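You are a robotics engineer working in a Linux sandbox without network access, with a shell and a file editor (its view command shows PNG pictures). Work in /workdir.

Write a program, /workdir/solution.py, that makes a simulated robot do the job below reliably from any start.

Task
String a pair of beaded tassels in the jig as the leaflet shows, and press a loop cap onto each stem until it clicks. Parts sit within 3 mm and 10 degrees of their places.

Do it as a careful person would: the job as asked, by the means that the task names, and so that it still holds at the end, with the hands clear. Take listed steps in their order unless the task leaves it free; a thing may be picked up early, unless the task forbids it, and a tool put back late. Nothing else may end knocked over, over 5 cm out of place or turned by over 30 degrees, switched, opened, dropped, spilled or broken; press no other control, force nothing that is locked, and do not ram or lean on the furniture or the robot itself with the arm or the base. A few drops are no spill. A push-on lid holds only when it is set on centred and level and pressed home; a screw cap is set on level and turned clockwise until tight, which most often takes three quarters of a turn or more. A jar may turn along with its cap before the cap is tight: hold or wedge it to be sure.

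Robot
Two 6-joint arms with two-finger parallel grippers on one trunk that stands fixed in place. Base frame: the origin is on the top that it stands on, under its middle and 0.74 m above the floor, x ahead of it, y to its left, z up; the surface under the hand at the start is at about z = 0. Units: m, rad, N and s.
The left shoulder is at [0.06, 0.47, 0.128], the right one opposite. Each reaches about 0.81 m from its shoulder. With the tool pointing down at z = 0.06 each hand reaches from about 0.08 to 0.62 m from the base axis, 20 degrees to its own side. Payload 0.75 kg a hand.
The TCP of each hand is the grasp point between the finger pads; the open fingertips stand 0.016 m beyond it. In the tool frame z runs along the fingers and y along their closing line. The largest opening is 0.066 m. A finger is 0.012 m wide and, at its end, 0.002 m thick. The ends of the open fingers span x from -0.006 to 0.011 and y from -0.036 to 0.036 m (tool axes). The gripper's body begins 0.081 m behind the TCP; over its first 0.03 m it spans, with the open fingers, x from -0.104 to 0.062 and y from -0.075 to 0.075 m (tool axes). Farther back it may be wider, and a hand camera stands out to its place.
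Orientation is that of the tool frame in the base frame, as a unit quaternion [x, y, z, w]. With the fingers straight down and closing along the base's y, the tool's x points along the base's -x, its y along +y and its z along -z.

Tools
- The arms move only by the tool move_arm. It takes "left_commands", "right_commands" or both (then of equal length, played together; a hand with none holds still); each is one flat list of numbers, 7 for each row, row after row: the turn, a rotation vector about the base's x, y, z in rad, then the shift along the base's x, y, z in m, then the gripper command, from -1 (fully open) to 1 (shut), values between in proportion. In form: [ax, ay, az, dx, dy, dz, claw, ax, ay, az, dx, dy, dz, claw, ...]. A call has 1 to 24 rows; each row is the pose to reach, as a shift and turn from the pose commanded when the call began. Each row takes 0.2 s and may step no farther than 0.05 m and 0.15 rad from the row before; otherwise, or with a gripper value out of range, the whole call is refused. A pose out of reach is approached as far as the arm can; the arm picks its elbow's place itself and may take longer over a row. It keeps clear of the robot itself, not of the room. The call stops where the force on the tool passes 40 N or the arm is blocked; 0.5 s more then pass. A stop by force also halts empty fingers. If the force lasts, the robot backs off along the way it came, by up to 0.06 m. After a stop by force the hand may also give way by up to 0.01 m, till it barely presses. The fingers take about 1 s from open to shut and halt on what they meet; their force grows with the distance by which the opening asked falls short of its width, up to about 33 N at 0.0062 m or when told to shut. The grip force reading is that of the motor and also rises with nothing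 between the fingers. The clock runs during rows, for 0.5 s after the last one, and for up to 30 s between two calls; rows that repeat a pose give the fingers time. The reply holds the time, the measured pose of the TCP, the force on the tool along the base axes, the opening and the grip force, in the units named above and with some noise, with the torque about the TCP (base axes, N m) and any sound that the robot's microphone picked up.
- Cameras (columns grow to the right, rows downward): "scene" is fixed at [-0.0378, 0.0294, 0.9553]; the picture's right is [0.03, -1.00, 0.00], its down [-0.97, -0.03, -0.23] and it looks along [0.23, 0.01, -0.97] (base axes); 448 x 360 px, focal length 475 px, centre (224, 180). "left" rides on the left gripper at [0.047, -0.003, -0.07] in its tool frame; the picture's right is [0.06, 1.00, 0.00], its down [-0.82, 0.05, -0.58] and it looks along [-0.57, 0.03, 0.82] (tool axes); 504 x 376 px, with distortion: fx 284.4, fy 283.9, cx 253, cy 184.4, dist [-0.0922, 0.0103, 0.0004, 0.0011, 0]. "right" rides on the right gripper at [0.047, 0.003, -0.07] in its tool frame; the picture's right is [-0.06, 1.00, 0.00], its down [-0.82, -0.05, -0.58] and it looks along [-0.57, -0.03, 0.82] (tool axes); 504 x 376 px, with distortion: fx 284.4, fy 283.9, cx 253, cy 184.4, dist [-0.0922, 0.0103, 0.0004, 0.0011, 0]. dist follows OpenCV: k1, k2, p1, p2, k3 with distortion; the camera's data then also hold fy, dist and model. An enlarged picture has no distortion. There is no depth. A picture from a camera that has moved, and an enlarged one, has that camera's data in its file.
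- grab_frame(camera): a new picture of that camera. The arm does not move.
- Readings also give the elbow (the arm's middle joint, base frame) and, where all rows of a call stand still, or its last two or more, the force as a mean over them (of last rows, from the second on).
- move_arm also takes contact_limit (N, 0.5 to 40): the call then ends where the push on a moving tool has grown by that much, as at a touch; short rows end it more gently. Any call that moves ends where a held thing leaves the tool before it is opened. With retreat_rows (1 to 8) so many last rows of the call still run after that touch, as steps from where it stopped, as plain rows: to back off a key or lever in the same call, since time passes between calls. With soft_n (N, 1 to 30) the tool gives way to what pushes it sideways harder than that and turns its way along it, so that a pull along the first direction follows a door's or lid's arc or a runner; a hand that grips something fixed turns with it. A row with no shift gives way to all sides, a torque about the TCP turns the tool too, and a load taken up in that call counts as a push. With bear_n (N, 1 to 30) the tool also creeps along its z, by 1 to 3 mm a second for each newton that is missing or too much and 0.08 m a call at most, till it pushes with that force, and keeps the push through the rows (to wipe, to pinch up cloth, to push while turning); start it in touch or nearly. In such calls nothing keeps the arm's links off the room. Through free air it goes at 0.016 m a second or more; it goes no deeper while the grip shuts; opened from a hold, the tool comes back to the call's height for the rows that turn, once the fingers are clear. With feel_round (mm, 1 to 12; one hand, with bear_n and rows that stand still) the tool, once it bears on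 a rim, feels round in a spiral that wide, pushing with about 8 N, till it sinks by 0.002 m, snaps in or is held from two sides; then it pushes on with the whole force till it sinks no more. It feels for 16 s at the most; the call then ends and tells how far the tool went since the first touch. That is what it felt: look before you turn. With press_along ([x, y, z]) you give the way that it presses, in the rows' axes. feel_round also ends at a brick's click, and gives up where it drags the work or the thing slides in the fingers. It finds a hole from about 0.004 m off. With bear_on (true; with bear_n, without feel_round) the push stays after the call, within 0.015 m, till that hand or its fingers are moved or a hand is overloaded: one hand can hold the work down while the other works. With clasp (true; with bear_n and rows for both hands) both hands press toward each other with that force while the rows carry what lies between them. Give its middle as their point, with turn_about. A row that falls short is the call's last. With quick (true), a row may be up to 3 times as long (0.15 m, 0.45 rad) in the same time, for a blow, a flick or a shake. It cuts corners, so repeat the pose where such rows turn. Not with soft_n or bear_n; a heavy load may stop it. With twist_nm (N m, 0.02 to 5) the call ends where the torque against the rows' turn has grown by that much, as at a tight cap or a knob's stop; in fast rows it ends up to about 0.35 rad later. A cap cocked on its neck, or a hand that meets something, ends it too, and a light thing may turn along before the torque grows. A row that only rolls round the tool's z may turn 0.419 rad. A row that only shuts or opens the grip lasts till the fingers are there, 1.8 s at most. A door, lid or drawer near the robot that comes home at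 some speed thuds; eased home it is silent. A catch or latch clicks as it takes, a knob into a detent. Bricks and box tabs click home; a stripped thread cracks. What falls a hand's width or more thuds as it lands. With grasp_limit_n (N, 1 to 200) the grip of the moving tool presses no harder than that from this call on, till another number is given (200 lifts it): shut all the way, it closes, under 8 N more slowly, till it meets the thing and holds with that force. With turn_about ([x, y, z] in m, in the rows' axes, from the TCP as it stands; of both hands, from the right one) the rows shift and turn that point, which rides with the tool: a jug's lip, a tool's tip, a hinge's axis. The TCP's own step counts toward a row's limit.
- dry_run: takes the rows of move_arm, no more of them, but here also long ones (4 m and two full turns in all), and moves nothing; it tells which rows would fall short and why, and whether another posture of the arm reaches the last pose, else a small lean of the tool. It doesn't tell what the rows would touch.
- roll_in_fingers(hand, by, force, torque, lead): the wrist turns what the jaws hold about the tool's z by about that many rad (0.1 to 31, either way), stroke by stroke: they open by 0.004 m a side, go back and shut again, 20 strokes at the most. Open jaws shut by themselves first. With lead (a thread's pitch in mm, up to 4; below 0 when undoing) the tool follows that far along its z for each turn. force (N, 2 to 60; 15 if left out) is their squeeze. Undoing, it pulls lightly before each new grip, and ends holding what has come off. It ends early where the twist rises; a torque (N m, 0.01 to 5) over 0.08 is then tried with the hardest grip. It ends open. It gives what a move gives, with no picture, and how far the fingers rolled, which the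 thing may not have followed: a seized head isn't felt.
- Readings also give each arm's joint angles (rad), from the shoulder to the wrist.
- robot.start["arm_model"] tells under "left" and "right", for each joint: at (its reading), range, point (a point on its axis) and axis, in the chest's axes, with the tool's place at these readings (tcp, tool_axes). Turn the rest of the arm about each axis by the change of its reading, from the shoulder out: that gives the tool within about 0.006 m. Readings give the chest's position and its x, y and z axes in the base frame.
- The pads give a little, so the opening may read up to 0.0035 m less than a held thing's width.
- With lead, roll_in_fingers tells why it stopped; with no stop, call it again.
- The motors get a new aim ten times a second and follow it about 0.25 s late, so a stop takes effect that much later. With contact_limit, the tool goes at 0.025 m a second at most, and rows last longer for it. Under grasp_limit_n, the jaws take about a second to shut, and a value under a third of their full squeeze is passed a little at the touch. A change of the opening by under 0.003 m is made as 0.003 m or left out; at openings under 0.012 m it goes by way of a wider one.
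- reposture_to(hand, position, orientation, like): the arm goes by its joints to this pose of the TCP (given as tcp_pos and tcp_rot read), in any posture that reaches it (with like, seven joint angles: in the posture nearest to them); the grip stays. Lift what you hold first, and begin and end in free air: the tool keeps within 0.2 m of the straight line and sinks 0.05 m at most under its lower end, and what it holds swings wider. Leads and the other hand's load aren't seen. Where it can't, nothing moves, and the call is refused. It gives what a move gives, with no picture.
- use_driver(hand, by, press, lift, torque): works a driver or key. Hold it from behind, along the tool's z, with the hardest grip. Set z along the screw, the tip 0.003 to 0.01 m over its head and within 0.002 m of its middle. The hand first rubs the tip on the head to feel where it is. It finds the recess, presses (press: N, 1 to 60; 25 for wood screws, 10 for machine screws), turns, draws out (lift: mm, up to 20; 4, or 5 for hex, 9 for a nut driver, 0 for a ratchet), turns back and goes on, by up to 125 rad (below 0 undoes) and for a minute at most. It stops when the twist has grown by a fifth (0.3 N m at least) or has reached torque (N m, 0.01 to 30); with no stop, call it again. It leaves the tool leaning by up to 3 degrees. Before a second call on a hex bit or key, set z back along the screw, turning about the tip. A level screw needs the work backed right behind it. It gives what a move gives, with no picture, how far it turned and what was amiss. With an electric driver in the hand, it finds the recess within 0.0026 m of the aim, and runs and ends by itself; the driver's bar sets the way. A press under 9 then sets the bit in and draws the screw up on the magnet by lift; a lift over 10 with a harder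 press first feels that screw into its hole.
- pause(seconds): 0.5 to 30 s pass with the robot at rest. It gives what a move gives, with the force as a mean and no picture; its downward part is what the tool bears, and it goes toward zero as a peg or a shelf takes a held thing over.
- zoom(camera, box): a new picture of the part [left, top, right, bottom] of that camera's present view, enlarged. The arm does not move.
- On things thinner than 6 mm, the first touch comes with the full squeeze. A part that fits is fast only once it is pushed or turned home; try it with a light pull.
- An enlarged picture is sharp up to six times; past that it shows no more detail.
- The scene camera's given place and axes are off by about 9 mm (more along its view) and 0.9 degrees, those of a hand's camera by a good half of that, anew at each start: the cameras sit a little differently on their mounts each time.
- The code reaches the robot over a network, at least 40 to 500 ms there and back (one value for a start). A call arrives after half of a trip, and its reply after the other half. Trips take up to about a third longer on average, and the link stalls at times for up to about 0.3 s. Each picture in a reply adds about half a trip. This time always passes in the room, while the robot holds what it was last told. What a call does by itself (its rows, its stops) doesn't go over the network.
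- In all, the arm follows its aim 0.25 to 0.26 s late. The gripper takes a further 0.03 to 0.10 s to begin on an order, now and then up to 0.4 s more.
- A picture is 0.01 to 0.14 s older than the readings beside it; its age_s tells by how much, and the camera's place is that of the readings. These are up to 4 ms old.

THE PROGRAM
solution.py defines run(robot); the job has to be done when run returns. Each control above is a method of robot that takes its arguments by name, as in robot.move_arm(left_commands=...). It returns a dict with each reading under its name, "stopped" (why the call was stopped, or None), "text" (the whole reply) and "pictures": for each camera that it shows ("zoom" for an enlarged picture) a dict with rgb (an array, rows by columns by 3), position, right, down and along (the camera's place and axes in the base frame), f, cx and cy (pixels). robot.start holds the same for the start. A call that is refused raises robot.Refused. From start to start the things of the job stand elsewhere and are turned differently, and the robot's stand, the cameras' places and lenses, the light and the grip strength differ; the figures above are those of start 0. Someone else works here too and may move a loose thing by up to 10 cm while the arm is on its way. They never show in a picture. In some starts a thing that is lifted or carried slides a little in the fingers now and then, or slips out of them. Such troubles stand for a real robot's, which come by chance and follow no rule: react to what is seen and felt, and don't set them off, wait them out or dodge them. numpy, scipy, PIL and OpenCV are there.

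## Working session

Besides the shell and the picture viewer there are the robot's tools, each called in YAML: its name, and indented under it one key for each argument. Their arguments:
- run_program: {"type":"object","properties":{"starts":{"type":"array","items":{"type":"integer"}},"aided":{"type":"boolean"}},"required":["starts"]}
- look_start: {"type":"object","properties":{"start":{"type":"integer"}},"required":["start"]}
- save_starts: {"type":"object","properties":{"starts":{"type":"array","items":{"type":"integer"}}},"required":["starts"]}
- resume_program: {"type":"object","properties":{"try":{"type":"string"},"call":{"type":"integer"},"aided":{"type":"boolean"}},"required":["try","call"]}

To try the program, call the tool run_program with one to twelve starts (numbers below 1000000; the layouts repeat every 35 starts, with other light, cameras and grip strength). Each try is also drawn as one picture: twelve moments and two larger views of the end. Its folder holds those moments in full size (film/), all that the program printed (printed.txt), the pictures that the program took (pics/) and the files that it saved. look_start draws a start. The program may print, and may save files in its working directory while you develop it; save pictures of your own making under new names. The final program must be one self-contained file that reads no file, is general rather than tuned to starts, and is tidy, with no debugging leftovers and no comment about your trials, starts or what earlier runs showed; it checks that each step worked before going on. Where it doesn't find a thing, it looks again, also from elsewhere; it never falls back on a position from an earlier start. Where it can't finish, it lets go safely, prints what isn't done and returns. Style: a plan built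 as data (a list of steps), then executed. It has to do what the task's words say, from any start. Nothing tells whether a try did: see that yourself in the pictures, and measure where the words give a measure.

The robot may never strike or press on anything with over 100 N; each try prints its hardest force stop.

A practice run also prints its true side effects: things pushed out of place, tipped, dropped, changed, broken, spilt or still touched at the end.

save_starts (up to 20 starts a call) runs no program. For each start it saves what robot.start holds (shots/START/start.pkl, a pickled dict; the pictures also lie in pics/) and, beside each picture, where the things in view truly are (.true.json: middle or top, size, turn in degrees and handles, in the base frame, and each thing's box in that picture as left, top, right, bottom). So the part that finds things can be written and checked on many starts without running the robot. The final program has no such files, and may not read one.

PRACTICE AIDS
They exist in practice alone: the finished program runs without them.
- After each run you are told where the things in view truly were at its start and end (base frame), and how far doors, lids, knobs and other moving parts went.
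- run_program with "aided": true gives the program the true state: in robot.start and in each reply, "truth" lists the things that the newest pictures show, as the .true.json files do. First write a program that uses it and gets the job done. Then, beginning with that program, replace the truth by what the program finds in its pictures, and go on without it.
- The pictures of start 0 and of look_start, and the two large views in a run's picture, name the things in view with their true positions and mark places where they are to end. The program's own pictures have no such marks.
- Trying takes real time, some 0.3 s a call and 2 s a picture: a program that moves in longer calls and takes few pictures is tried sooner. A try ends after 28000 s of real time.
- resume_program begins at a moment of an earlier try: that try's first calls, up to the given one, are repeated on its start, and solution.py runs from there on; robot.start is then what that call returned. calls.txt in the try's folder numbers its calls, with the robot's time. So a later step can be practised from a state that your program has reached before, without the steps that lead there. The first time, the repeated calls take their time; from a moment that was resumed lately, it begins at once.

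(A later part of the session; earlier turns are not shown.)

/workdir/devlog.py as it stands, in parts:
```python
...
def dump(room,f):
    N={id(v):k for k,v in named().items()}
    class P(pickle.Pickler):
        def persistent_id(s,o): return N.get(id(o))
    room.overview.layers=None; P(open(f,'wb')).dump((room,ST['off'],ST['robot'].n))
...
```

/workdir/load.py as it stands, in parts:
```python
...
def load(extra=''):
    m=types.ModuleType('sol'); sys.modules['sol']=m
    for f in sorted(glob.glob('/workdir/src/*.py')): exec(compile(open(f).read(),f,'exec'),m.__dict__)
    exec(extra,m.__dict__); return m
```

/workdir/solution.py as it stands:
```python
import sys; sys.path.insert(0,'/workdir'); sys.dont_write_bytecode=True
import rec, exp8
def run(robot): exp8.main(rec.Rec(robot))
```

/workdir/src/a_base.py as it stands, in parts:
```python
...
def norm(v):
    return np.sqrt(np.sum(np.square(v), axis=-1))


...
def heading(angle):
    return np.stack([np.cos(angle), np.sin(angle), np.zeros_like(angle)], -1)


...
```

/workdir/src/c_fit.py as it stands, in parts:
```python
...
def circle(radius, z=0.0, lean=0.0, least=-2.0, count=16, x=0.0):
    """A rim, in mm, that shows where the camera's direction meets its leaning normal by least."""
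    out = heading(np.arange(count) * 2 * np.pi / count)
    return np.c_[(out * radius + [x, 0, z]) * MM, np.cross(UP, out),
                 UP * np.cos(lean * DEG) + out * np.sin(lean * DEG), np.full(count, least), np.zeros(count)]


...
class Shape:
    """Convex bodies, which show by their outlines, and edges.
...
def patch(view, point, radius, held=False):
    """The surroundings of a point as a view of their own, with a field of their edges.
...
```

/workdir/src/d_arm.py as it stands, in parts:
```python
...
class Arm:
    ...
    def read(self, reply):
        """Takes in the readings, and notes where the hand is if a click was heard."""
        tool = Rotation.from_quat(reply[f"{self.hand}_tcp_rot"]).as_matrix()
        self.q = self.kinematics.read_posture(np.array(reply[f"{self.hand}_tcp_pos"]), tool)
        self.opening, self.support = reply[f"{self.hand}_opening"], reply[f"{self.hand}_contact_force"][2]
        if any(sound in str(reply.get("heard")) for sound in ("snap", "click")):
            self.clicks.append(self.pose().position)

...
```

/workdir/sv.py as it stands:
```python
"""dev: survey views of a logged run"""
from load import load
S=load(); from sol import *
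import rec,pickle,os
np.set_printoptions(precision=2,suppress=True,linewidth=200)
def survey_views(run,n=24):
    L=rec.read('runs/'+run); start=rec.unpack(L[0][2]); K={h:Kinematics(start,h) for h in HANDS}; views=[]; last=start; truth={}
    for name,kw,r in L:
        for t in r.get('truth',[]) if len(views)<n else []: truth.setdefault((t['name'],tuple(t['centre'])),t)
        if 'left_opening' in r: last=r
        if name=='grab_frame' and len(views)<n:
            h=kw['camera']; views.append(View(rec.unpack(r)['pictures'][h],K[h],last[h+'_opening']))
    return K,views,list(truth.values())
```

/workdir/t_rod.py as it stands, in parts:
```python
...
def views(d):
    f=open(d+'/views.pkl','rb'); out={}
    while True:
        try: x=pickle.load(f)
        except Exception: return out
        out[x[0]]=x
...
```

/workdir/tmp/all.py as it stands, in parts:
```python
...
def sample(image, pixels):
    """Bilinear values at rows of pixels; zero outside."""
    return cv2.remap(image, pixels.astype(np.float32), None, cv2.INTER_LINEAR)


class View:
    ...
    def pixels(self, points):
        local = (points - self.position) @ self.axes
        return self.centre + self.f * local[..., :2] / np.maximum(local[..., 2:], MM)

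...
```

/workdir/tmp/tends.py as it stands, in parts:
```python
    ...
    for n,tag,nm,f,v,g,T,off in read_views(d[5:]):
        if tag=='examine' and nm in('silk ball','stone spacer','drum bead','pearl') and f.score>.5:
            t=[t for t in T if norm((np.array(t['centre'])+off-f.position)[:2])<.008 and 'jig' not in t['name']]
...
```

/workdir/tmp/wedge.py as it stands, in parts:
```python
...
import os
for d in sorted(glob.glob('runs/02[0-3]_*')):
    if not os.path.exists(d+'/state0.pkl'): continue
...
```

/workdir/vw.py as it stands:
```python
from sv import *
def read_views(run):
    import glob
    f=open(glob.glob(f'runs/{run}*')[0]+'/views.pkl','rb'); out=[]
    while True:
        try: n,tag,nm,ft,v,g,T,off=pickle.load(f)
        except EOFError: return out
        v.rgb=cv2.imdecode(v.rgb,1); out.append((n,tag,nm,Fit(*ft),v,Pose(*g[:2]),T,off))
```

View /workdir/tmp/m.png

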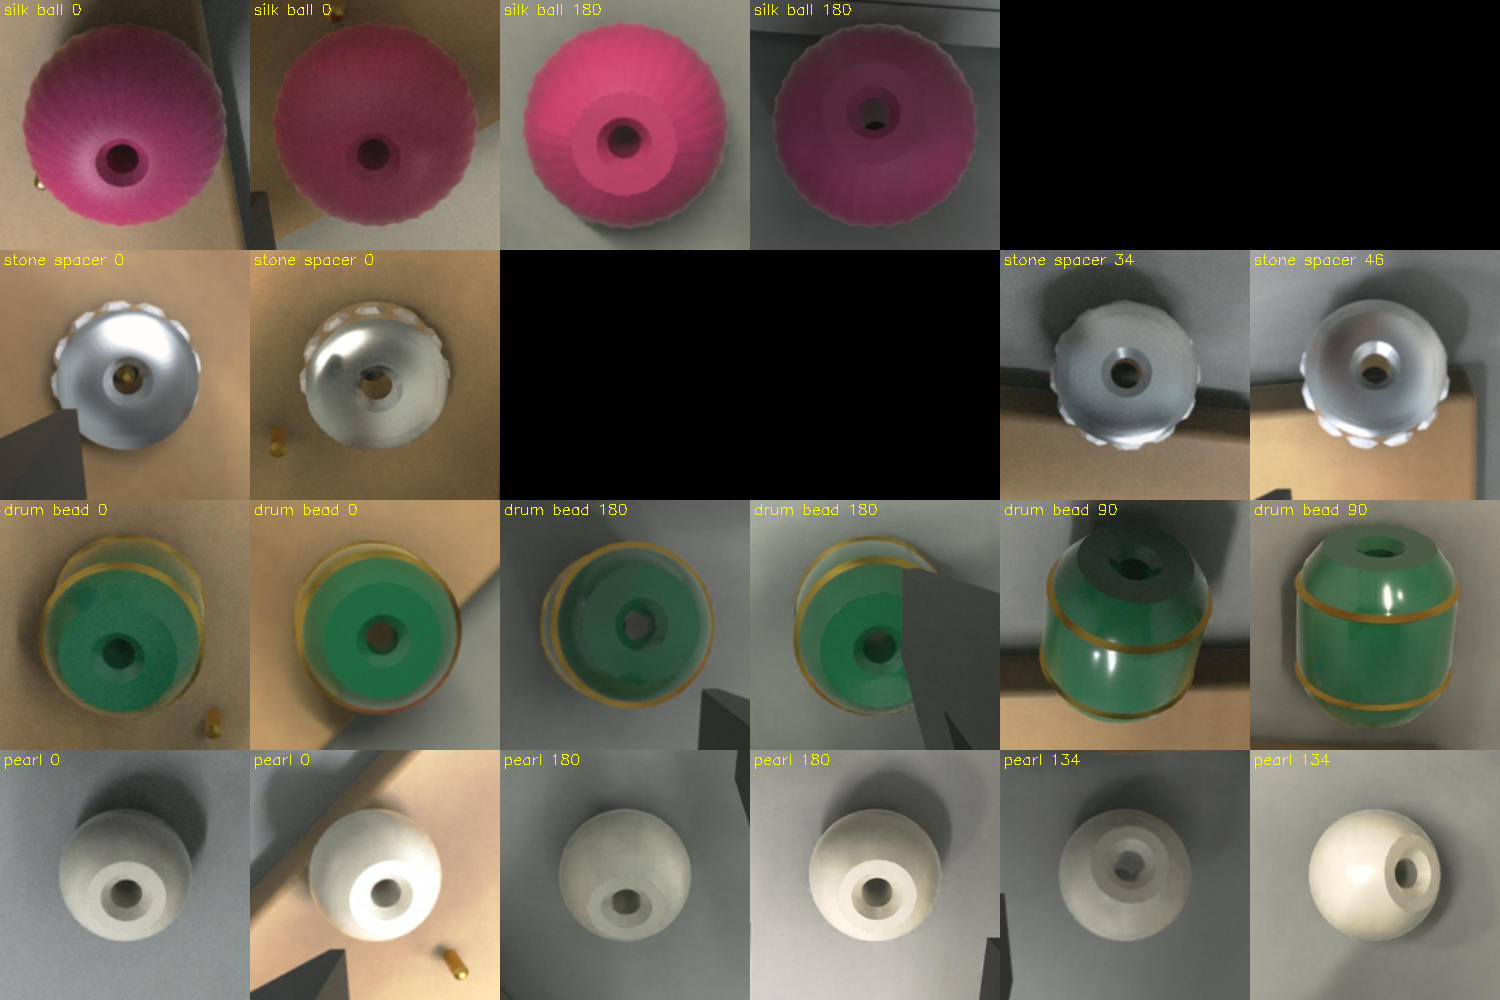

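```bash
cd /workdir && cat > tmp/tflat.py <<'E'
from vw import *
import glob,os
np.set_printoptions(precision=2,suppress=True,linewidth=200)
if not os.path.exists('tmp/balls.pkl'):
    D=[]
    for d in sorted(glob.glob('runs/02[0-3]_*')):
        last=None
        if not os.path.exists(d+'/views.pkl'): continue
        for n,tag,nm,f,v,g,T,off in read_views(d[5:]):
            if nm!='silk ball' or f.score<.4: continue
            if tag=='examine':
                t=[t for t in T if norm((np.array(t['centre'])+off-f.position)[:2])<.009 and 'silk' in t['name']]
                last=t[0]['tilt'] if len(t)==1 else None
                D.append((d[5:],n,tag,last,tuple(f),v))
    pickle.dump(D,open('tmp/balls.pkl','wb'))
D=pickle.load(open('tmp/balls.pkl','rb'))
inv=[x for x in D if x[3] is not None and x[3]>170]; up=[x for x in D if x[3] is not None and x[3]<10]
print(len(inv),len(up),len(D))
def score(x,r,z):
    f=Fit(*x[4]); p=patch(x[5],f.position,.02)
    return fit(Shape([],[circle(r,z,0,0,32)]),Pose(f.position,f.axes),[p],widths=(0.5,0.3,0.25),leeway=(0.3*MM,DEG)).score
for r in (6.2,6.5,6.8,7.1):
    for z in (10.5,11.3): print(r,z,np.array([score(x,r,z) for x in inv]))
E
PYTHONPATH=.:$PYTHONPATH python3 tmp/tflat.py
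```

```text
5 65 73
6.2 10.5 [0.63 0.4  0.61 0.52 0.67]
6.2 11.3 [0.61 0.38 0.56 0.49 0.66]
6.5 10.5 [0.32 0.17 0.33 0.3  0.4 ]
6.5 11.3 [0.27 0.12 0.26 0.28 0.36]
6.8 10.5 [0.28 0.08 0.26 0.22 0.24]
6.8 11.3 [0.15 0.06 0.1  0.22 0.22]
7.1 10.5 [0.17 0.03 0.23 0.14 0.11]
7.1 11.3 [0.03 0.03 0.01 0.02 0.01]
```

```bash
cd /workdir && python3 - <<'E'
s=open('tmp/tflat.py').read()
s=s[:s.index('for r in (6.2')]+'''
for r in (5.6,5.8,6.0,6.2):
    for z in (10.7,11.3): print(r,z,np.array([score(x,r,z) for x in inv]),np.sort([score(x,r,z) for x in up])[-6:])
print([(x[0],x[1]) for x in inv])
'''
open('tmp/tflat.py','w').write(s)
E
PYTHONPATH=.:$PYTHONPATH python3 tmp/tflat.py
```

```text
5 65 73
5.6 10.7 [0.09 0.07 0.25 0.27 0.3 ] [0.18 0.18 0.22 0.23 0.25 0.25]
5.6 11.3 [0.26 0.14 0.31 0.25 0.31] [0.2  0.2  0.23 0.23 0.23 0.33]
5.8 10.7 [0.34 0.23 0.44 0.35 0.33] [0.22 0.22 0.22 0.23 0.26 0.35]
5.8 11.3 [0.4  0.27 0.48 0.37 0.34] [0.23 0.25 0.26 0.28 0.28 0.37]
6.0 10.7 [0.6  0.4  0.63 0.51 0.5 ] [0.23 0.23 0.26 0.26 0.32 0.33]
6.0 11.3 [0.63 0.41 0.63 0.52 0.54] [0.25 0.25 0.31 0.31 0.32 0.32]
6.2 10.7 [0.62 0.39 0.6  0.51 0.66] [0.25 0.26 0.3  0.31 0.31 0.37]
6.2 11.3 [0.61 0.38 0.56 0.49 0.66] [0.25 0.28 0.3  0.3  0.3  0.36]
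[('021_start51', 36), ('021_start61', 35), ('022_start44', 36), ('022_start49', 33), ('022_start51', 35)]
```

```bash
cd /workdir && python3 - <<'E'
s=open('tmp/tflat.py').read()
s=s[:s.index('def score')]+'''
def polar(x):
    f=Fit(*x[4]); v=x[5]
    R=np.arange(3.4,9.01,.1)*MM; out=heading(np.arange(192)*2*np.pi/192)
    pts=f.position+(out[:,None]*R[:,None]+UP*11.3*MM)@f.axes.T
    return np.log(sample(v.rgb.astype(np.float32).mean(2),v.pixels(pts))+25).reshape(16,12,-1).mean(1),R
def stat(x):
    I,R=polar(x); I=ndimage.uniform_filter1d(I,3,axis=1); d=3
    st=np.abs(I[:,4*d:-2*d]-I[:,2*d:-4*d]-(I[:,6*d:]-I[:,:-6*d])/3); r=R[3*d:-3*d]
    return np.median(st,0)*1e3,r*1e3
np.set_printoptions(precision=0)
for x in inv: print(stat(x)[0])
print(stat(inv[0])[1]*10)
U=np.array([stat(x)[0] for x in up]); print(np.median(U,0)); print(U.max(0))
def s1(x):
    m,r=stat(x); return m[(r>5.75)&(r<6.55)].max()
print(np.array([s1(x) for x in inv]),np.sort([s1(x) for x in up]))
'''
open('tmp/tflat.py','w').write(s)
E
PYTHONPATH=.:$PYTHONPATH python3 tmp/tflat.py
```

```text
5 65 73
[ 2.  2.  3.  3.  2.  2.  3.  2.  6. 17. 28. 34. 34. 29. 16. 19. 50. 64. 68. 64. 47. 26. 12. 31. 35. 34. 29. 21. 12.  4.  2.  2.  2.  3.  3.  3.  2.  1.  2.]
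[ 2.  3.  2.  2.  2.  3.  3.  5.  7. 12. 16. 18. 15.  9.  6. 18. 30. 35. 35. 31. 19.  5.  8. 16. 17. 17. 14. 11.  6.  3.  3.  3.  3.  3.  3.  3.  3.  2.  3.]
[ 3.  3.  1.  1.  2.  2.  2.  4. 11. 24. 31. 35. 38. 38. 14. 33. 53. 68. 71. 70. 52. 11. 26. 36. 37. 37. 31. 18.  6.  2.  3.  3.  2.  3.  2.  2.  3.  4.  5.]
[ 1.  1.  1.  2.  2.  2.  2.  2.  6. 12. 18. 20. 23. 20. 10. 18. 32. 41. 42. 38. 27. 11. 14. 20. 21. 20. 17. 12.  5.  2.  2.  1.  2.  3.  4.  2.  2.  1.  2.]
[ 2.  2.  2.  1.  1.  1.  1.  3.  9. 20. 29. 34. 33. 26. 10. 16. 50. 65. 68. 61. 42. 15. 11. 30. 35. 33. 27. 17.  7.  1.  2.  1.  2.  2.  3.  3.  3.  2.  3.]
[43. 44. 45. 46. 47. 48. 49. 50. 51. 52. 53. 54. 55. 56. 57. 58. 59. 60. 61. 62. 63. 64. 65. 66. 67. 68. 69. 70. 71. 72. 73. 74. 75. 76. 77. 78. 79. 80. 81.]
[5. 5. 5. 5. 5. 5. 5. 5. 5. 5. 4. 4. 4. 4. 5. 4. 5. 6. 5. 5. 5. 5. 5. 5. 5. 5. 5. 5. 4. 4. 4. 4. 4. 4. 5. 5. 5. 5. 4.]
[11. 11. 11. 12. 11. 12. 12. 12. 12. 10.  9. 10. 11. 11. 10. 10. 10. 10. 11. 11.  9. 14. 16. 17. 16. 16. 17. 12. 15. 16. 18. 12.  8.  9.  9. 10.  9. 10. 10.]
[68. 35. 71. 42. 68.] [ 2.  4.  5.  5.  5.  5.  5.  5.  5.  5.  6.  6.  6.  6.  6.  6.  6.  6.  6.  6.  6.  6.  6.  6.  6.  6.  6.  6.  6.  6.  6.  6.  7.  7.  7.  7.  7.  7.  7.  7.  7.  7.  7.  7.  8.  8.  8.  8.  8.
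  8.  8.  8.  8.  9.  9.  9.  9.  9.  9.  9.  9. 10. 10. 10. 16.]
```

```bash
cd /workdir && ls && wc -l src/*.py && cat mk.sh && cat src/c_things.py
```

```text
__pycache__
an.py
an2.py
an3.py
calls.py
dev.py
devlog.py
ed.py
exp1.py
exp2.py
exp3.py
exp4.py
exp5.py
exp7.py
exp8.py
full.py
kin.py
load.py
mk.sh
mk_near.py
mont.py
near.py
old
opt_survey.py
pics
plot_lay.py
rec.py
rep.py
res.py
runs
seg.sh
sfm.py
shots
show.sh
solution.py
src
start0
sv.py
t_bell.py
t_big.py
t_cal.py
t_col.py
t_det.py
t_err.py
t_fing.py
t_fit.py
t_fr.py
t_fr2.py
t_grip.py
t_ht.py
t_k.py
t_mc.py
t_moved.py
t_near.py
t_ov.py
t_plan.py
t_rep.py
t_rod.py
t_scene.py
t_shape.py
t_shots.py
t_st.py
t_tas.py
t_tip.py
t_touch.py
t_x.py
tab.py
tmp
viz.py
vw.py
    83 src/a_base.py
   168 src/b_kin.py
   130 src/c_cal.py
   173 src/c_fit.py
   100 src/c_things.py
   172 src/c_u_scene.py
   172 src/d_arm.py
    94 src/e_room.py
   242 src/e_stock.py
   181 src/f_grasp.py
   152 src/g_look.py
   229 src/h_skills.py
    78 src/i_cap.py
    95 src/j_job.py
  2069 total
cat > /workdir/solution.py <<F
import sys; sys.path.insert(0,'/workdir'); sys.dont_write_bytecode=True
import rec, $1
def run(robot): $1.main(rec.Rec(robot))
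F


# ---------------------------------------------------------------- the things

def bore(z, depth=1.2):
    """The rims of the countersunk hole in a top face."""
    return [circle(3.1, z, 0, 0.15), circle(1.9, z - depth, -15, 0.6)]


def bead(profile, edges):
    """A shape with two like ends, from its upper half."""
    return Shape([revolved(profile + [(r, -z) for r, z in profile])], edges + [upturned(e) for e in edges])


def wire(edges, thickness):
    """Both sides of a wire that runs along some edges."""
    return [edges + np.eye(11)[10] * side * thickness / 2 * MM for side in (-1, 1)]


def standing(ring, z):
    """A flat ring set up in the plane of x and z, without the part that is sunk in its holder."""
    ring = ring[:, [0, 2, 1, 3, 5, 4, 6, 8, 7, 9, 10]]
    return ring[ring[:, 2] > 0.8 * ring[:, 2].min()] + np.eye(11)[2] * z


def rod(length):
    """The end of a stem, with its origin at the tip, which counts more than its sides."""
    end = revolved(arc(1.2, 1.2, -90, 90, -1.2))
    return Shape([np.vstack([end, end - UP * length]), end, end], spacing=0.4 * MM)


def block(size, edges=()):
    """A box with its origin in the middle of its top."""
    corners = np.array([(1, 1, 0), (-1, 1, 0), (-1, -1, 0), (1, -1, 0)]) * size / 2
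    rim = [[*(a + (b - a) * share), *unit(b - a), *UP, 0, 0]
           for a, b in zip(corners, np.roll(corners, 1, 0)) for share in np.linspace(0.05, 0.95, 25)]
    return Shape([np.vstack([corners, corners - UP * size[2]])], [np.array(rim), *edges], 8 * MM)


BOARD_SIZE, PIN_PITCH, PIN_TOP = np.array([164, 164, 8]) * MM, 56 * MM, 15 * MM
JIG_SIZE, SOCKET_OFFSET = np.array([170, 70, 40]) * MM, 50 * MM
LEAFLET_SIZE = np.array([0.3, 0.42, 0.31])
TASSEL_LENGTH, SOCKET_DEPTH, CAP_DEPTH, LOOP_HEIGHT = 164 * MM, 26 * MM, 7.4 * MM, 11.4 * MM

BOARD = block(BOARD_SIZE)
JIG = block(JIG_SIZE, [circle(radius, 1.5, 0, 0, 24, x) for radius in (14.4, 17.2) for x in (-50, 50)])
SOCKET = Shape([], [circle(radius, 1.5, 0, 0, 48) for radius in (14.4, 17.2)])
TASSEL = Shape([revolved([(13, -31), (11.5, 10)]), revolved([(8.8, 17), (11.3, 24.4), (10, 31.2)]),
                revolved([(1.2, 43), (1.2, 132.2), (0.6, 133)])], [circle(10, 31.2, 20, 0)], 2 * MM)
BELL = Shape([revolved([(12.8, -7.3), (12.6, -3.8), (12.1, -0.9), (11.3, 1.6), (10.1, 3.8), (8.6, 5.7), (6, 7.8)])],
             [*bore(7.8, 1.5), upturned(circle(12.8, 5.7, 45, 0.72, 32)), upturned(circle(1.9, -6, 0, 0.7))])
BALL = bead(arc(13, 12.2, 0, 70), bore(11.3))
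SPACER = bead([(9.6, 0), (8.9, 3.9), (3.1, 4.6)], bore(4.6) + [circle(8.9, 3.9, 50, -0.3, 32)])
DRUM = bead([(10.2, 6), (7, 11)], bore(11) + [circle(7, 11, 25, -0.1, 24), *wire(circle(10, 6, 80, 0.1, 24), 1)])
PEARL = bead(arc(8.5, 8.5, 0, 55.5), bore(7) + [circle(4.8, 7, 15, 0.1)])
CAP = Shape([revolved([(6.1, -7), (6.4, -6.5), (6.4, 3.8), (4, 7)])],
            [circle(4, 7, 20, 0.1), upturned(circle(6.2, 7, 45, 0.72, 24)), upturned(circle(2.5, 7, 0, 0.2))])
LOOPED_CAP = Shape(CAP.bodies, [CAP.edges, *wire(standing(circle(4.1, count=24), LOOP_HEIGHT), 1.8)])

# width: across the jaws; hold: how far up its axis it is gripped; foot: how far its lower face lies under
# its origin; rise: how much it adds to the string; span: how far it reaches from its origin.
Kind = namedtuple("Kind", "name colour shape width hold foot rise span two_ended")
KINDS = {name: Kind(name, colour, shape, *np.multiply(sizes, MM), two_ended)
         for name, colour, shape, sizes, two_ended in [
             ("tassel", "pink", TASSEL, (2.4, 87, 31, 62.2, 133), False),
             ("bell cap", "brass", BELL, (25, -3, 8, 15.8, 15), False),
             ("silk ball", "pink", BALL, (26, 0, 11.3, 22.6, 13), True),
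             ("stone spacer", "plain", SPACER, (18.5, 0, 4.5, 9, 10), True),
             ("drum bead", "green", DRUM, (20.5, 0, 11, 22, 13), True),
             ("pearl", "plain", PEARL, (17, 0, 7, 14, 9), True),
             ("loop cap", "brass", CAP, (12.8, 0, 7, 0, 17), False),
             ("spare bead", "other", BALL, (26, 0, 11.5, 23, 13), True)]}


def tints(rgb):
    """Lightness, red over green and green over blue, as logarithms."""
    r, g, b = np.moveaxis(np.log(rgb + np.float32(4)), -1, 0)
    return np.stack([(r + g + b) / 3 - np.log(124), r - g, g - b], -1)


def colour_masks(tint):
    red, yellow = tint[..., 1], tint[..., 2]
    masks = {"pink": (red > 0.5) & (yellow < -0.1), "green": (red < -0.25) & (yellow > 0),
             "brass": (np.abs(red - 0.2) < 0.25) & (yellow > 0.5)}
    masks["other"] = (np.hypot(red, yellow) > 0.55) & ~np.any(list(masks.values()), 0)
    return masks


def table_colour(colours):
    tint = norm(tints(colours)[:, 1:])
    return np.median(colours[tint <= np.percentile(tint, 40)], axis=0) + 1


def colour_at(view, grey, centre, radius):
    """The name of the colour that prevails round a point, given how the camera sees grey."""
    spots = centre + radius * grid(*[np.linspace(-0.5, 0.5, 12)] * 2) @ view.axes.T[:2]
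    masks = colour_masks(tints(sample(view.rgb, view.pixels(spots[None]))[0] * (120 / grey)))
    shown = view.shows(spots, 0)
    counts = {"plain": 0.3 * max(shown.sum(), 30), **{colour: mask[shown].sum() for colour, mask in masks.items()}}
    return max(counts, key=counts.get)
```

```bash
cd /workdir && cat src/e_stock.py src/f_grasp.py
```

```text
# ---------------------------------------------------------------- the room and its parts

# Poses of the left hand (x, y, z, yaw, pitch, roll) that the right hand mirrors.
READY, PARKED = (0.25, 0.22, 0.26, 0, 0, 0), (0.28, 0.48, 0.27, -30, 10, 0)
SURVEY = [(0.23, 0.14, 0.24, 70, 35, 5), (0.22, 0.36, 0.24, 60, 35, -25), (0.14, 0.22, 0.24, 20, 30, 0),
          (0.14, 0.16, 0.23, -20, -15, -10), (0.33, 0.18, 0.24, -40, -5, -5), (0.22, 0.25, 0.23, -50, -35, 0),
          (0.19, 0.36, 0.24, -60, 5, 0), (0.31, 0.35, 0.24, -80, 25, 10), (0.33, 0.22, 0.24, -100, 30, 20),
          (0.25, 0.38, 0.24, -130, 35, 0), (0.23, 0.15, 0.24, -170, 35, 10), (0.24, 0.24, 0.24, -190, 30, 0)]
SURVEY_VARIANTS = [(0, 0, 0, 0, 0, 0), (0, 0.02, 0.015, 12, 0, 0), (0, 0.01, 0.03, -10, 5, 0)]


def mirrored(arm, place):
    x, y, z, yaw, pitch, roll = place
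    return Pose(np.array([x, y * arm.side, z]), tool_axes(yaw * arm.side * DEG, pitch * DEG, roll * arm.side * DEG))


def survey(arms, variant):
    """Views of the whole table from both hands, which stay above all that stands on it."""
    def go(place):
        follow_together({arm: [arm.kinematics.posture(*mirrored(arm, place))] for arm in arms})

    views = []
    go(READY)
    for place in SURVEY:
        go(np.add(place, SURVEY_VARIANTS[variant % len(SURVEY_VARIANTS)]))
        views += [arm.look() for arm in arms]
    go(READY)
    go(PARKED)
    return views


def fit_part(kind, guesses, patches, **options):
    """The best fit from some guesses; for a loop cap, with the turn of its loop."""
    if kind.shape is not CAP:
        return best_fit(kind.shape, guesses, patches, **options)
    looped = []
    for body in (fit(CAP, guess, patches, **options) for guess in guesses):
        around = [patch(view, body.position, LOOPED_CAP.extent + 3 * MM, view.held) for view in patches]
        looped += search(LOOPED_CAP, around, body.axes @ about(2, np.arange(0, 180, 12) * DEG), [0, 0, 0], 1)
    return best_fit(LOOPED_CAP, looped, patches, **options)


def fit_resting(kind, views, ground, count, reach=7 * MM):
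    """A kind's best pose near a point of the ground: upright, or with its axis in one of count directions."""
    others, play, options = directions(count, 0 if kind.two_ended else -1), 15 * DEG, {}
    if kind.shape is TASSEL:
        others, play = about(2, np.arange(0, 360, 6) * DEG) @ about(1, 91 * DEG), 3 * DEG
        options = {"widths": (3, 2, 1.5, 1, 0.7, 0.5, 0.4)}
    patches, fits = [patch(view, ground + UP * kind.foot, kind.span + reach + 3 * MM) for view in views], []
    for orientations, depth, play in ((np.eye(3)[None], 0, 2 * DEG), (others, 3 * MM * (len(views) > 1), play)):
        heights = -(orientations[:, 2] @ kind.shape.points.T).min(1) - kind.foot
        guesses = search(kind.shape, patches, orientations, [reach, reach, depth], 2 + count // 100, np.outer(heights, UP))
        if kind.shape is CAP and orientations is others:
            guesses += [Pose(guess.position, guess.axes @ about(0, np.pi)) for guess in guesses[:2]]
        fits.append(fit_part(kind, guesses, patches, leeway=([4 * MM, 4 * MM, 1.5 * MM], play), **options))
    return fits[1] if fits[1].evidence > fits[0].evidence + 3 * len(views) else fits[0]


class Part:
    """Something loose: the kinds that it may be, each with its best pose, and the close views of it."""

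    def __init__(self, fits, surety):
        self.surety, self.views, self.known, self.failures, self.off_pin = surety, [], False, 0, X
        self.weigh(fits)

    def weigh(self, fits):
        self.fits = fits
        self.assume(max(fits, key=lambda kind: fits[kind].evidence))

    def assume(self, kind):
        self.kind, self.pose = kind, Pose(*self.fits[kind][:2])

    def doubt(self, kind):
        """A cost for taking it to be of a kind."""
        if kind not in self.fits:
            return np.inf
        behind = max(found.score for found in self.fits.values()) - self.fits[kind].score
        return 12 * behind - 4 * np.log(self.surety) + 2 * self.failures

    def prising(self):
        """The turn that rolls a bead off a pin which is wedged in its side; zero if none is."""
        wedged = self.kind.two_ended and 5.5 * MM < norm(self.off_pin) < self.kind.width / 2 - 1.2 * MM
        return np.cross(UP, unit(self.off_pin)) * 30 * DEG * wedged

    def columns(self):
        """Upright cylinders (x, y, radius, top) that hold it."""
        if self.kind.shape is TASSEL:
            along, radii = np.array([[-19, 0, 20, *range(40, 134, 10)], [14, 13, 13] + [5] * 10]) * MM
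            x, y, z = (self.pose.position + along[:, None] * self.pose.axes[:, 2]).T
            return list(zip(x, y, radii, z + radii))
        points, (x, y, z) = self.kind.shape.points @ self.pose.axes.T, self.pose.position
        columns = [(x, y, norm(points[:, :2]).max(), z + points[:, 2].max())]
        if self.kind.shape is CAP:
            x, y, z = self.pose.position + self.pose.axes[:, 2] * LOOP_HEIGHT
            columns.append((x, y, 5 * MM, z + 5 * MM))
        return columns


HOVER = 3 * MM


class Stem:
    """A socket of the jig and what is strung in it."""

    def __init__(self, arm, socket):
        self.arm, self.strung = arm, []
        self.place(socket)

    def place(self, socket):
        self.socket, self.tip = socket, socket + UP * (TASSEL_LENGTH - SOCKET_DEPTH)

    def bare(self):
        """The length of stem above the last part."""
        return TASSEL_LENGTH - sum(kind.rise for kind in self.strung)

    def top(self):
        """Where the last part's origin rests."""
        kind = self.strung[-1]
        return self.tip + UP * (kind.foot - (CAP_DEPTH if kind.shape is CAP else self.bare() + kind.rise))

    def stations(self, kind, gap=6 * MM):
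        """Where the next part's origin is just before it goes on, and where it is let go."""
        if kind.shape is TASSEL:
            return [self.socket + UP * (kind.foot + HOVER + 2 * MM), self.socket + UP * (kind.foot - SOCKET_DEPTH + MM)]
        depth = CAP_DEPTH if kind.shape is CAP else min(self.bare() - gap, 45 * MM)
        return [self.tip + UP * (kind.foot + HOVER), self.tip + UP * (kind.foot - depth)]

    def columns(self):
        x, y, z = self.tip
        columns = [(x, y, 3 * MM, z)] if self.strung else []
        for kind, top in zip(self.strung, z - TASSEL_LENGTH + np.cumsum([kind.rise for kind in self.strung])):
            columns.append((x, y, kind.shape.radius, top + (26 * MM if kind.shape is CAP else 0)))
        return columns


class Room:
    """The table and what is on it."""

    def __init__(self, arms, views, features):
        self.arms, self.parts, self.blanks, self.surveys, self.fruitless = arms, [], [], 0, 0
        self.overview = Overview(views, 14 * MM, 1.5 * MM)
        self.jig, self.leaflet = find_jig(views), find_leaflet(features, self.overview)
        self.boards = find_boards(views)
        self.clutter = find_clutter(self.overview, self.boxes())
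        sockets = self.sockets_near([arm.kinematics.shoulder for arm in arms])
        self.stems = [Stem(arm, socket) for arm, socket in zip(arms, sockets)]
        self.find_parts(views)
        self.fixtures = ROBOT_COLUMNS + [(*part.pose.position[:2], 19 * MM, PIN_TOP + MM) for part in self.parts
                                         if part.kind.shape is TASSEL]

    def update(self, views):
        """Takes in a new survey."""
        self.fruitless += 1
        with contextlib.suppress(Trouble):
            self.jig = find_jig(views)
        self.boards = max(find_boards(views), self.boards, key=len)
        for stem, socket in zip(self.stems, self.sockets_near([stem.socket for stem in self.stems])):
            if norm(socket - stem.socket) > 4 * MM:
                stem.place(socket)
        self.find_parts(views)

    def pins(self):
        """The tops of the boards' pins."""
        pattern = grid([-1, 0, 1], [-1, 0, 1], [0]) * PIN_PITCH
        feet = np.reshape([board.position + pattern @ board.axes.T for board in self.boards], (-1, 3))
        return feet * [1, 1, 0] + UP * PIN_TOP

    def sockets(self):
        return self.jig.position * [1, 1, 0] + UP * JIG_SIZE[2] + np.outer([1, -1], self.lengthwise()) * SOCKET_OFFSET

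    def sockets_near(self, points):
        """The sockets in the order that brings them nearest to two points."""
        return min([self.sockets(), self.sockets()[::-1]], key=lambda pair: sum(norm(pair - points) ** 4))

    def has_clicked(self, stem):
        return any(norm(place - stem.tip) < 45 * MM for arm in self.arms for place in arm.clicks)

    def lengthwise(self):
        return unit(self.jig.axes[:, 0] * [1, 1, 0])

    def boxes(self):
        return [self.leaflet, solid(self.jig, JIG_SIZE), *(solid(board, BOARD_SIZE) for board in self.boards)]

    def obstacles(self, arm, without=()):
        """All but some parts or stems, with the other arm parked."""
        things = [thing for thing in self.parts + self.stems if thing not in without]
        columns = self.fixtures + [(PARKED[0], -arm.side * PARKED[1], 0.11, 0.6)]
        columns += [(x, y, 2.5 * MM, z) for x, y, z in self.pins()]
        return Obstacles(self, arm, columns + [column for thing in things for column in thing.columns()])

    def ground(self, point):
        """The point of the table, a board or the jig under another; at an edge, one between their heights."""
        around = point * [1, 1, 0] + 6 * MM * heading(np.arange(6))
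        tops = [(box_distance(box, around) < 0) * (box.position[2] + box.half[2]) for box in self.boxes()[1:]]
        return np.r_[point[:2], np.max(tops, 0).mean()]

    def sightings(self, views):
        """Rows of a colour, a point where something small of that colour shows, and how clearly."""
        for z, on_jig in ((11 * MM, False), (JIG_SIZE[2] + 8 * MM, True)):
            overview = Overview(views, z, 1.2 * MM)
            cells = overview.ground
            area = (box_distance(self.boxes()[1], cells * [1, 1, 0]) < 0) == on_jig
            area &= (cells[..., 0] > 0) & (np.abs(cells[..., 1]) < 0.52)
            area &= (self.overview.at(self.clutter, cells) > 9 * MM) & (box_distance(self.leaflet, cells) > -4 * MM)
            for x, y, radius in [column[:3] for column in ROBOT_COLUMNS] + [(*s[:2], 22 * MM) for s in self.sockets()]:
                area &= norm(cells[..., :2] - [x, y]) > radius
            maps = {colour: cv2.GaussianBlur(np.float32(mask), (0, 0), 4) * 1.8
                    for colour, mask in colour_masks(overview.tint).items()}
            maps["plain"] = overview.glints() / 2
            for colour, image in maps.items():
                for cell in map(tuple, overview.peaks(image, 0.5, 14 * MM)):
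                    if area[cell]:
                        yield colour, cells[cell], min(image[cell], 1)

    def find_parts(self, views):
        parts, self.parts, self.stale = [], [], False
        self.surveys += 1
        for colour, point, clearness in self.sightings(views):
            near = best_views(views, point + 12 * MM * heading(np.arange(6)), 4)
            if near:
                fits = {kind: fit_resting(kind, near, self.ground(point), 40)
                        for kind in KINDS.values() if kind.colour == colour}
                score = max(found.score for found in fits.values())
                parts.append(Part(fits, clearness * np.clip(score / 0.4, 0.1, 1)))
                parts[-1].failures = 3 * sum(norm((point - blank)[:2]) < 8 * MM for blank in self.blanks)
        for part in sorted(parts, key=lambda part: -part.surety):
            if part.surety > 0.3 and all(norm((part.pose.position - other.pose.position)[:2]) > 11 * MM
                                         for other in self.parts):
                part.off_pin = min((part.pose.position - self.pins()) * [1, 1, 0], key=norm, default=X)
                self.parts.append(part)
        DEV('stock', self)  # dev

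    def likeliest(self, kind, arm):
        """The part that is best taken for a kind by an arm, or None."""
        def cost(part):
            place = part.pose.position
            astray = min(box_distance(box, place) for box in self.boxes()[1:])
            return part.doubt(kind) + (astray / 0.08) ** 2 - 2 * np.tanh(place[1] * arm.side / 0.1) - part.known

        return min((part for part in self.parts if cost(part) < 16), key=cost, default=None)


# ---------------------------------------------------------------- choosing grasps

YAWS = np.arange(-180, 180, 15) * DEG
# The tool's pitch against a part's axis.
PITCHES = np.r_[-110:-40:10, -40:40:5, 40:111:10] * DEG
# Where a part may lie between the pads (tool x, y, z), with a cost for being near their ends.
PAD_SPOTS = np.array([(4, 0, 8), (4, 0, 10.5), (4, 0, 12.5), (2, 0, 13), (6, 0, 12.5), (4, 0, 14.2)]) * MM
PAD_COSTS = np.array([0, 0.3, 1, 2, 2, 5])
# Ever less careful ways to go round a part: the gap beside it, the least clearance and a cost.
ALLOWANCES = [(5.5 * MM, 0.5 * MM, 0), (3 * MM, 0.5 * MM, 2), (2.5 * MM, -MM, 8), (2 * MM, -3.5 * MM, 22)]
APPROACH, TASSEL_APPROACH = 32 * MM, 72 * MM
Grasp = namedtuple("Grasp", "tool way jaws held cost")


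def within(outer, inner):
    """A pose that is given in another's axes, in the axes of the base."""
    return Pose(outer.position + (outer.axes @ inner.position[..., None])[..., 0], outer.axes @ inner.axes)


def inverse(pose):
    axes = np.swapaxes(pose.axes, -1, -2)
    return Pose(-(axes @ pose.position[..., None])[..., 0], axes)


def shifted(pose, shift):
    return Pose(pose.position + shift, pose.axes)


def rolled(pose, pivot, twist):
    return Pose(pivot + (pose.position - pivot) @ turn(twist).T, turn(twist) @ pose.axes)


def pick_row(poses, index):
    return Pose(poses.position[index], poses.axes[index])


def cheapest(poses, costs, lack):
    if not np.isfinite(costs).any():
        raise Trouble(f"there is {lack}")
    return pick_row(poses, costs.argmin())


def holds(kind, pitch, spot=PAD_SPOTS[2]):
    """A part's pose in the tool's axes when gripped at a pitch and at a spot of the pads."""
    axes = np.swapaxes(tool_axes(0 * pitch, pitch), -1, -2)
    return Pose(spot - axes[..., 2] * kind.hold, axes)


def load_spheres(kind, held):
    if kind.shape is TASSEL:
        along, radii = np.array([[-19, 0, 23, 54], [16, 14, 14, 8]]) * MM
    else:
        along, radii = np.zeros(1), np.array([kind.shape.extent])
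    return np.c_[held.position + along[:, None] * held.axes[:, 2], radii]


def is_hidden(kind, held):
    """A tassel that hangs far off the tool's axis is behind the fingers or out of the picture."""
    return (angle_between(held.axes[..., 2], -UP) > 18 * DEG) & (kind.shape is TASSEL)


def overhang(kind, held):
    """How far the fingertips reach below a held part's lower face."""
    tips = FINGER[:2] - held.position[..., None, :]
    return -(tips @ held.axes[..., 2:])[..., 0].min(-1) - kind.foot


def pose_costs(obstacles, stations, opening, least):
    """For tool poses that go through some stations: a cost that grows with strain and narrow gaps."""
    postures = [obstacles.kinematics.posture(*station) for station in stations]
    costs = np.max([obstacles.strain(q) for q in postures], 0)
    costs[(np.abs(np.diff(postures, axis=0)) > 1).any((0, 2))] = np.inf
    gaps = np.full(len(costs), np.inf)
    for q in postures:
        alive = np.isfinite(costs) & (gaps > least)
        gaps[alive] = np.minimum(gaps[alive], obstacles.clearance(q[alive], hand_spheres(opening)))
    return np.where(gaps > least, costs + (2.5 * MM / (np.abs(gaps - least) + 1.2 * MM)) ** 2, np.inf)


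def deliveries(obstacles, kind, held, places, yaws=YAWS):
    """For each hold and each yaw: the cost of leading the part upright through some places."""
    hold, yaw = grid(np.arange(len(held.position)), np.arange(len(yaws))).T
    stations = [within(Pose(place, about(2, yaws[yaw])), inverse(pick_row(held, hold))) for place in places]
    return pose_costs(obstacles, stations, kind.width + 6 * MM, 0).reshape(-1, len(yaws))


def upright_frames(part):
    """Axes of a part with each end that may be the upper one along z, and y level."""
    ups = part.pose.axes[:, 2] * np.array([[1], [-1]])[:1 + part.kind.two_ended]
    return about(2, np.arctan2(ups[:, 1], ups[:, 0])) @ about(1, np.arccos(np.clip(ups[:, 2], -1, 1)))


def best_grasp(obstacles, part, pitch_costs, near=None):
    """The cheapest grasp of a part, given what each pitch costs later on; None if there is none."""
    kind, frames = part.kind, upright_frames(part)
    end, yaw, pitch, spot = grid(*map(np.arange, map(len, (frames, YAWS, PITCHES, PAD_SPOTS)))).T
    held = holds(kind, PITCHES[pitch], PAD_SPOTS[spot])
    tool = within(Pose(part.pose.position, frames[end] @ about(2, YAWS[yaw])), inverse(held))
    costs = pitch_costs[pitch] + PAD_COSTS[spot] + (angle_between(tool.axes[:, :, 2], -UP) / 0.6) ** 2
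    costs += (tool.axes[:, 2, 1] / 0.2) ** 2 + (tool.axes[:, :, 1] @ part.prising() / (4 * DEG)) ** 2
    if near is not None:
        costs += np.minimum(np.sum(np.square(tool.axes - near), (1, 2)) / 0.2, 2.5)
    usable = np.isfinite(costs) & (tool.axes[:, 2, 2] < -0.6) & (np.abs(tool.axes[:, 2, 1]) < 0.55)
    if kind.shape is CAP:
        usable &= overhang(kind, held) < 0.5 * MM
    rows = np.flatnonzero(usable)
    tool, held, costs = pick_row(tool, rows), pick_row(held, rows), costs[rows]
    way = unit(UP - tool.axes[:, :, 1] * tool.axes[:, 2:, 1]) * (TASSEL_APPROACH if kind.shape is TASSEL else APPROACH)
    stations, options = [shifted(tool, way * share) for share in (0, 0.35, 1)], []
    if part.prising().any():
        stations.append(shifted(rolled(tool, part.pose.position, part.prising()), UP * 7 * MM))
    for gap, least, penalty in ALLOWANCES:
        jaws = max(kind.width, 10 * MM) + 2 * gap
        total = costs + penalty + pose_costs(obstacles, stations, jaws, least)
        if np.isfinite(total).any():
            i = total.argmin()
            options.append(Grasp(pick_row(tool, i), way[i], jaws, pick_row(held, i), total[i]))
            if total[i] < costs.min() + 3 + 3 * penalty:
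                break
    return min(options, key=lambda grasp: grasp.cost, default=None)


def pitch_costs(obstacles, kind, places):
    """What each pitch costs when the part is led through some places."""
    costs = deliveries(obstacles, kind, holds(kind, PITCHES), [places[0] + UP * 12 * MM, places[1]]).min(1)
    best, leeway = (3 * DEG, 10 * DEG) if kind.shape is TASSEL else (8 * DEG, 40 * DEG)
    return costs + ((PITCHES - best) / leeway) ** 2 + 20 * is_hidden(kind, holds(kind, PITCHES))


def viewpoint(arm, obstacles, point, shunned=None):
    """A clear pose from which the camera looks down on a point, not too near a shunned place."""
    yaw, pitch, back = grid(YAWS, np.arange(-30, 61, 15) * DEG, [45 * MM, 75 * MM, 120 * MM]).T
    axes = tool_axes(yaw, pitch)
    tools = Pose(point - axes[:, :, 2] * back[:, None] - axes[:, :, 0] * 10 * MM, axes)
    cameras = within(tools, Pose(*arm.kinematics.camera_in_tool())).position
    costs = pose_costs(obstacles, [tools], arm.jaws, 5 * MM) + back / 0.05
    costs += ((angle_between(cameras - point, UP) - 24 * DEG) / (12 * DEG)) ** 2
    costs += 0.3 * np.sum(np.square(arm.kinematics.posture(*tools) - arm.q), 1)
    if shunned is not None:
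        costs += 20 * (angle_between(cameras - point, shunned - point) < 25 * DEG)
    return cheapest(tools, costs, "no place to look from")


def lookout(arm, obstacles, hover, target, size, shunned):
    """A pose near the hover from which the camera sees a target past the load, not along some shunned sights."""
    kind, held = arm.load
    offsets = grid(np.arange(-70, 71, 10), np.arange(-70, 71, 10), [-25, -10, 5, 20]) * MM
    postures = arm.kinematics.posture(hover.position + offsets, np.broadcast_to(hover.axes, (len(offsets), 3, 3)))
    view = arm.sight(arm.kinematics.posture(*hover))
    sights, load = target - offsets - view.position, within(hover, held).position - view.position
    spots = (target - offsets)[:, None] + size * np.array([0 * X, X, -X, Y, -Y])
    costs = ~view.shows(spots).reshape(-1, 5) @ [200.0, 25, 25, 25, 25]
    beside = (angle_between(sights, load) - (kind.shape.radius + 3 * MM) / norm(load)) * norm(sights)
    costs += 80 * np.clip(1 - beside / size, 0, 1.5) ** 2
    costs += obstacles.strain(postures) + (norm(offsets) / 0.04) ** 2 + 8 * (offsets[:, 2] < 0)
    costs += np.minimum(((angle_between(sights, -UP) - 24 * DEG) / (10 * DEG)) ** 2, 10)
    costs += (np.maximum(angle_between(sights, view.axes[:, 2]) - 28 * DEG, 0) / (4 * DEG)) ** 2
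    gaps = obstacles.clearance(postures, arm.spheres())
    costs += 500 * (gaps < np.where(offsets[:, 2] < 0, 10 * MM, 3 * MM)) + 200 * np.clip(1 - gaps / (13 * MM), 0, 1) ** 2
    for sight in shunned:
        costs += 30 * np.exp(-angle_between(sights, sight) / (15 * DEG))
    return shifted(hover, offsets[costs.argmin()])


def resting_place(arm, obstacles, near):
    """A pose that sets the load on a free spot of the table near a point, as upright as the hand allows."""
    kind, held = arm.load
    spots = grid(np.arange(0.1, 0.43, 0.02), np.arange(-0.36, 0.37, 0.02), [0.07])
    crowding = (0.07 - obstacles.distance(spots)) / (3 * MM) + norm(spots - near) / 0.05
    rows = np.argsort(crowding)[:12]
    spot, yaw, pitch = grid(rows, np.arange(len(YAWS)), np.arange(-60, 61, 10)).T
    axes = tool_axes(YAWS[yaw], pitch * DEG)
    points = np.vstack([held.position + kind.shape.points @ held.axes.T, FINGER[:2]]) - held.position
    places = spots[spot] * [1, 1, 0] + np.outer(2.5 * MM - (axes[:, 2] @ points.T).min(1), UP)
    tools = Pose(places - axes @ held.position, axes)
    tilt = angle_between(axes @ held.axes[:, 2], UP)
    costs = crowding[spot] + pose_costs(obstacles, [tools, shifted(tools, UP * APPROACH)], kind.width + 10 * MM, 0)
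    costs += (np.minimum(tilt, np.pi - tilt if kind.two_ended else np.pi) / (15 * DEG)) ** 2
    return cheapest(tools, costs + 0.1 * np.sum(np.square(arm.kinematics.posture(*tools) - arm.q), 1), "no free spot")
```

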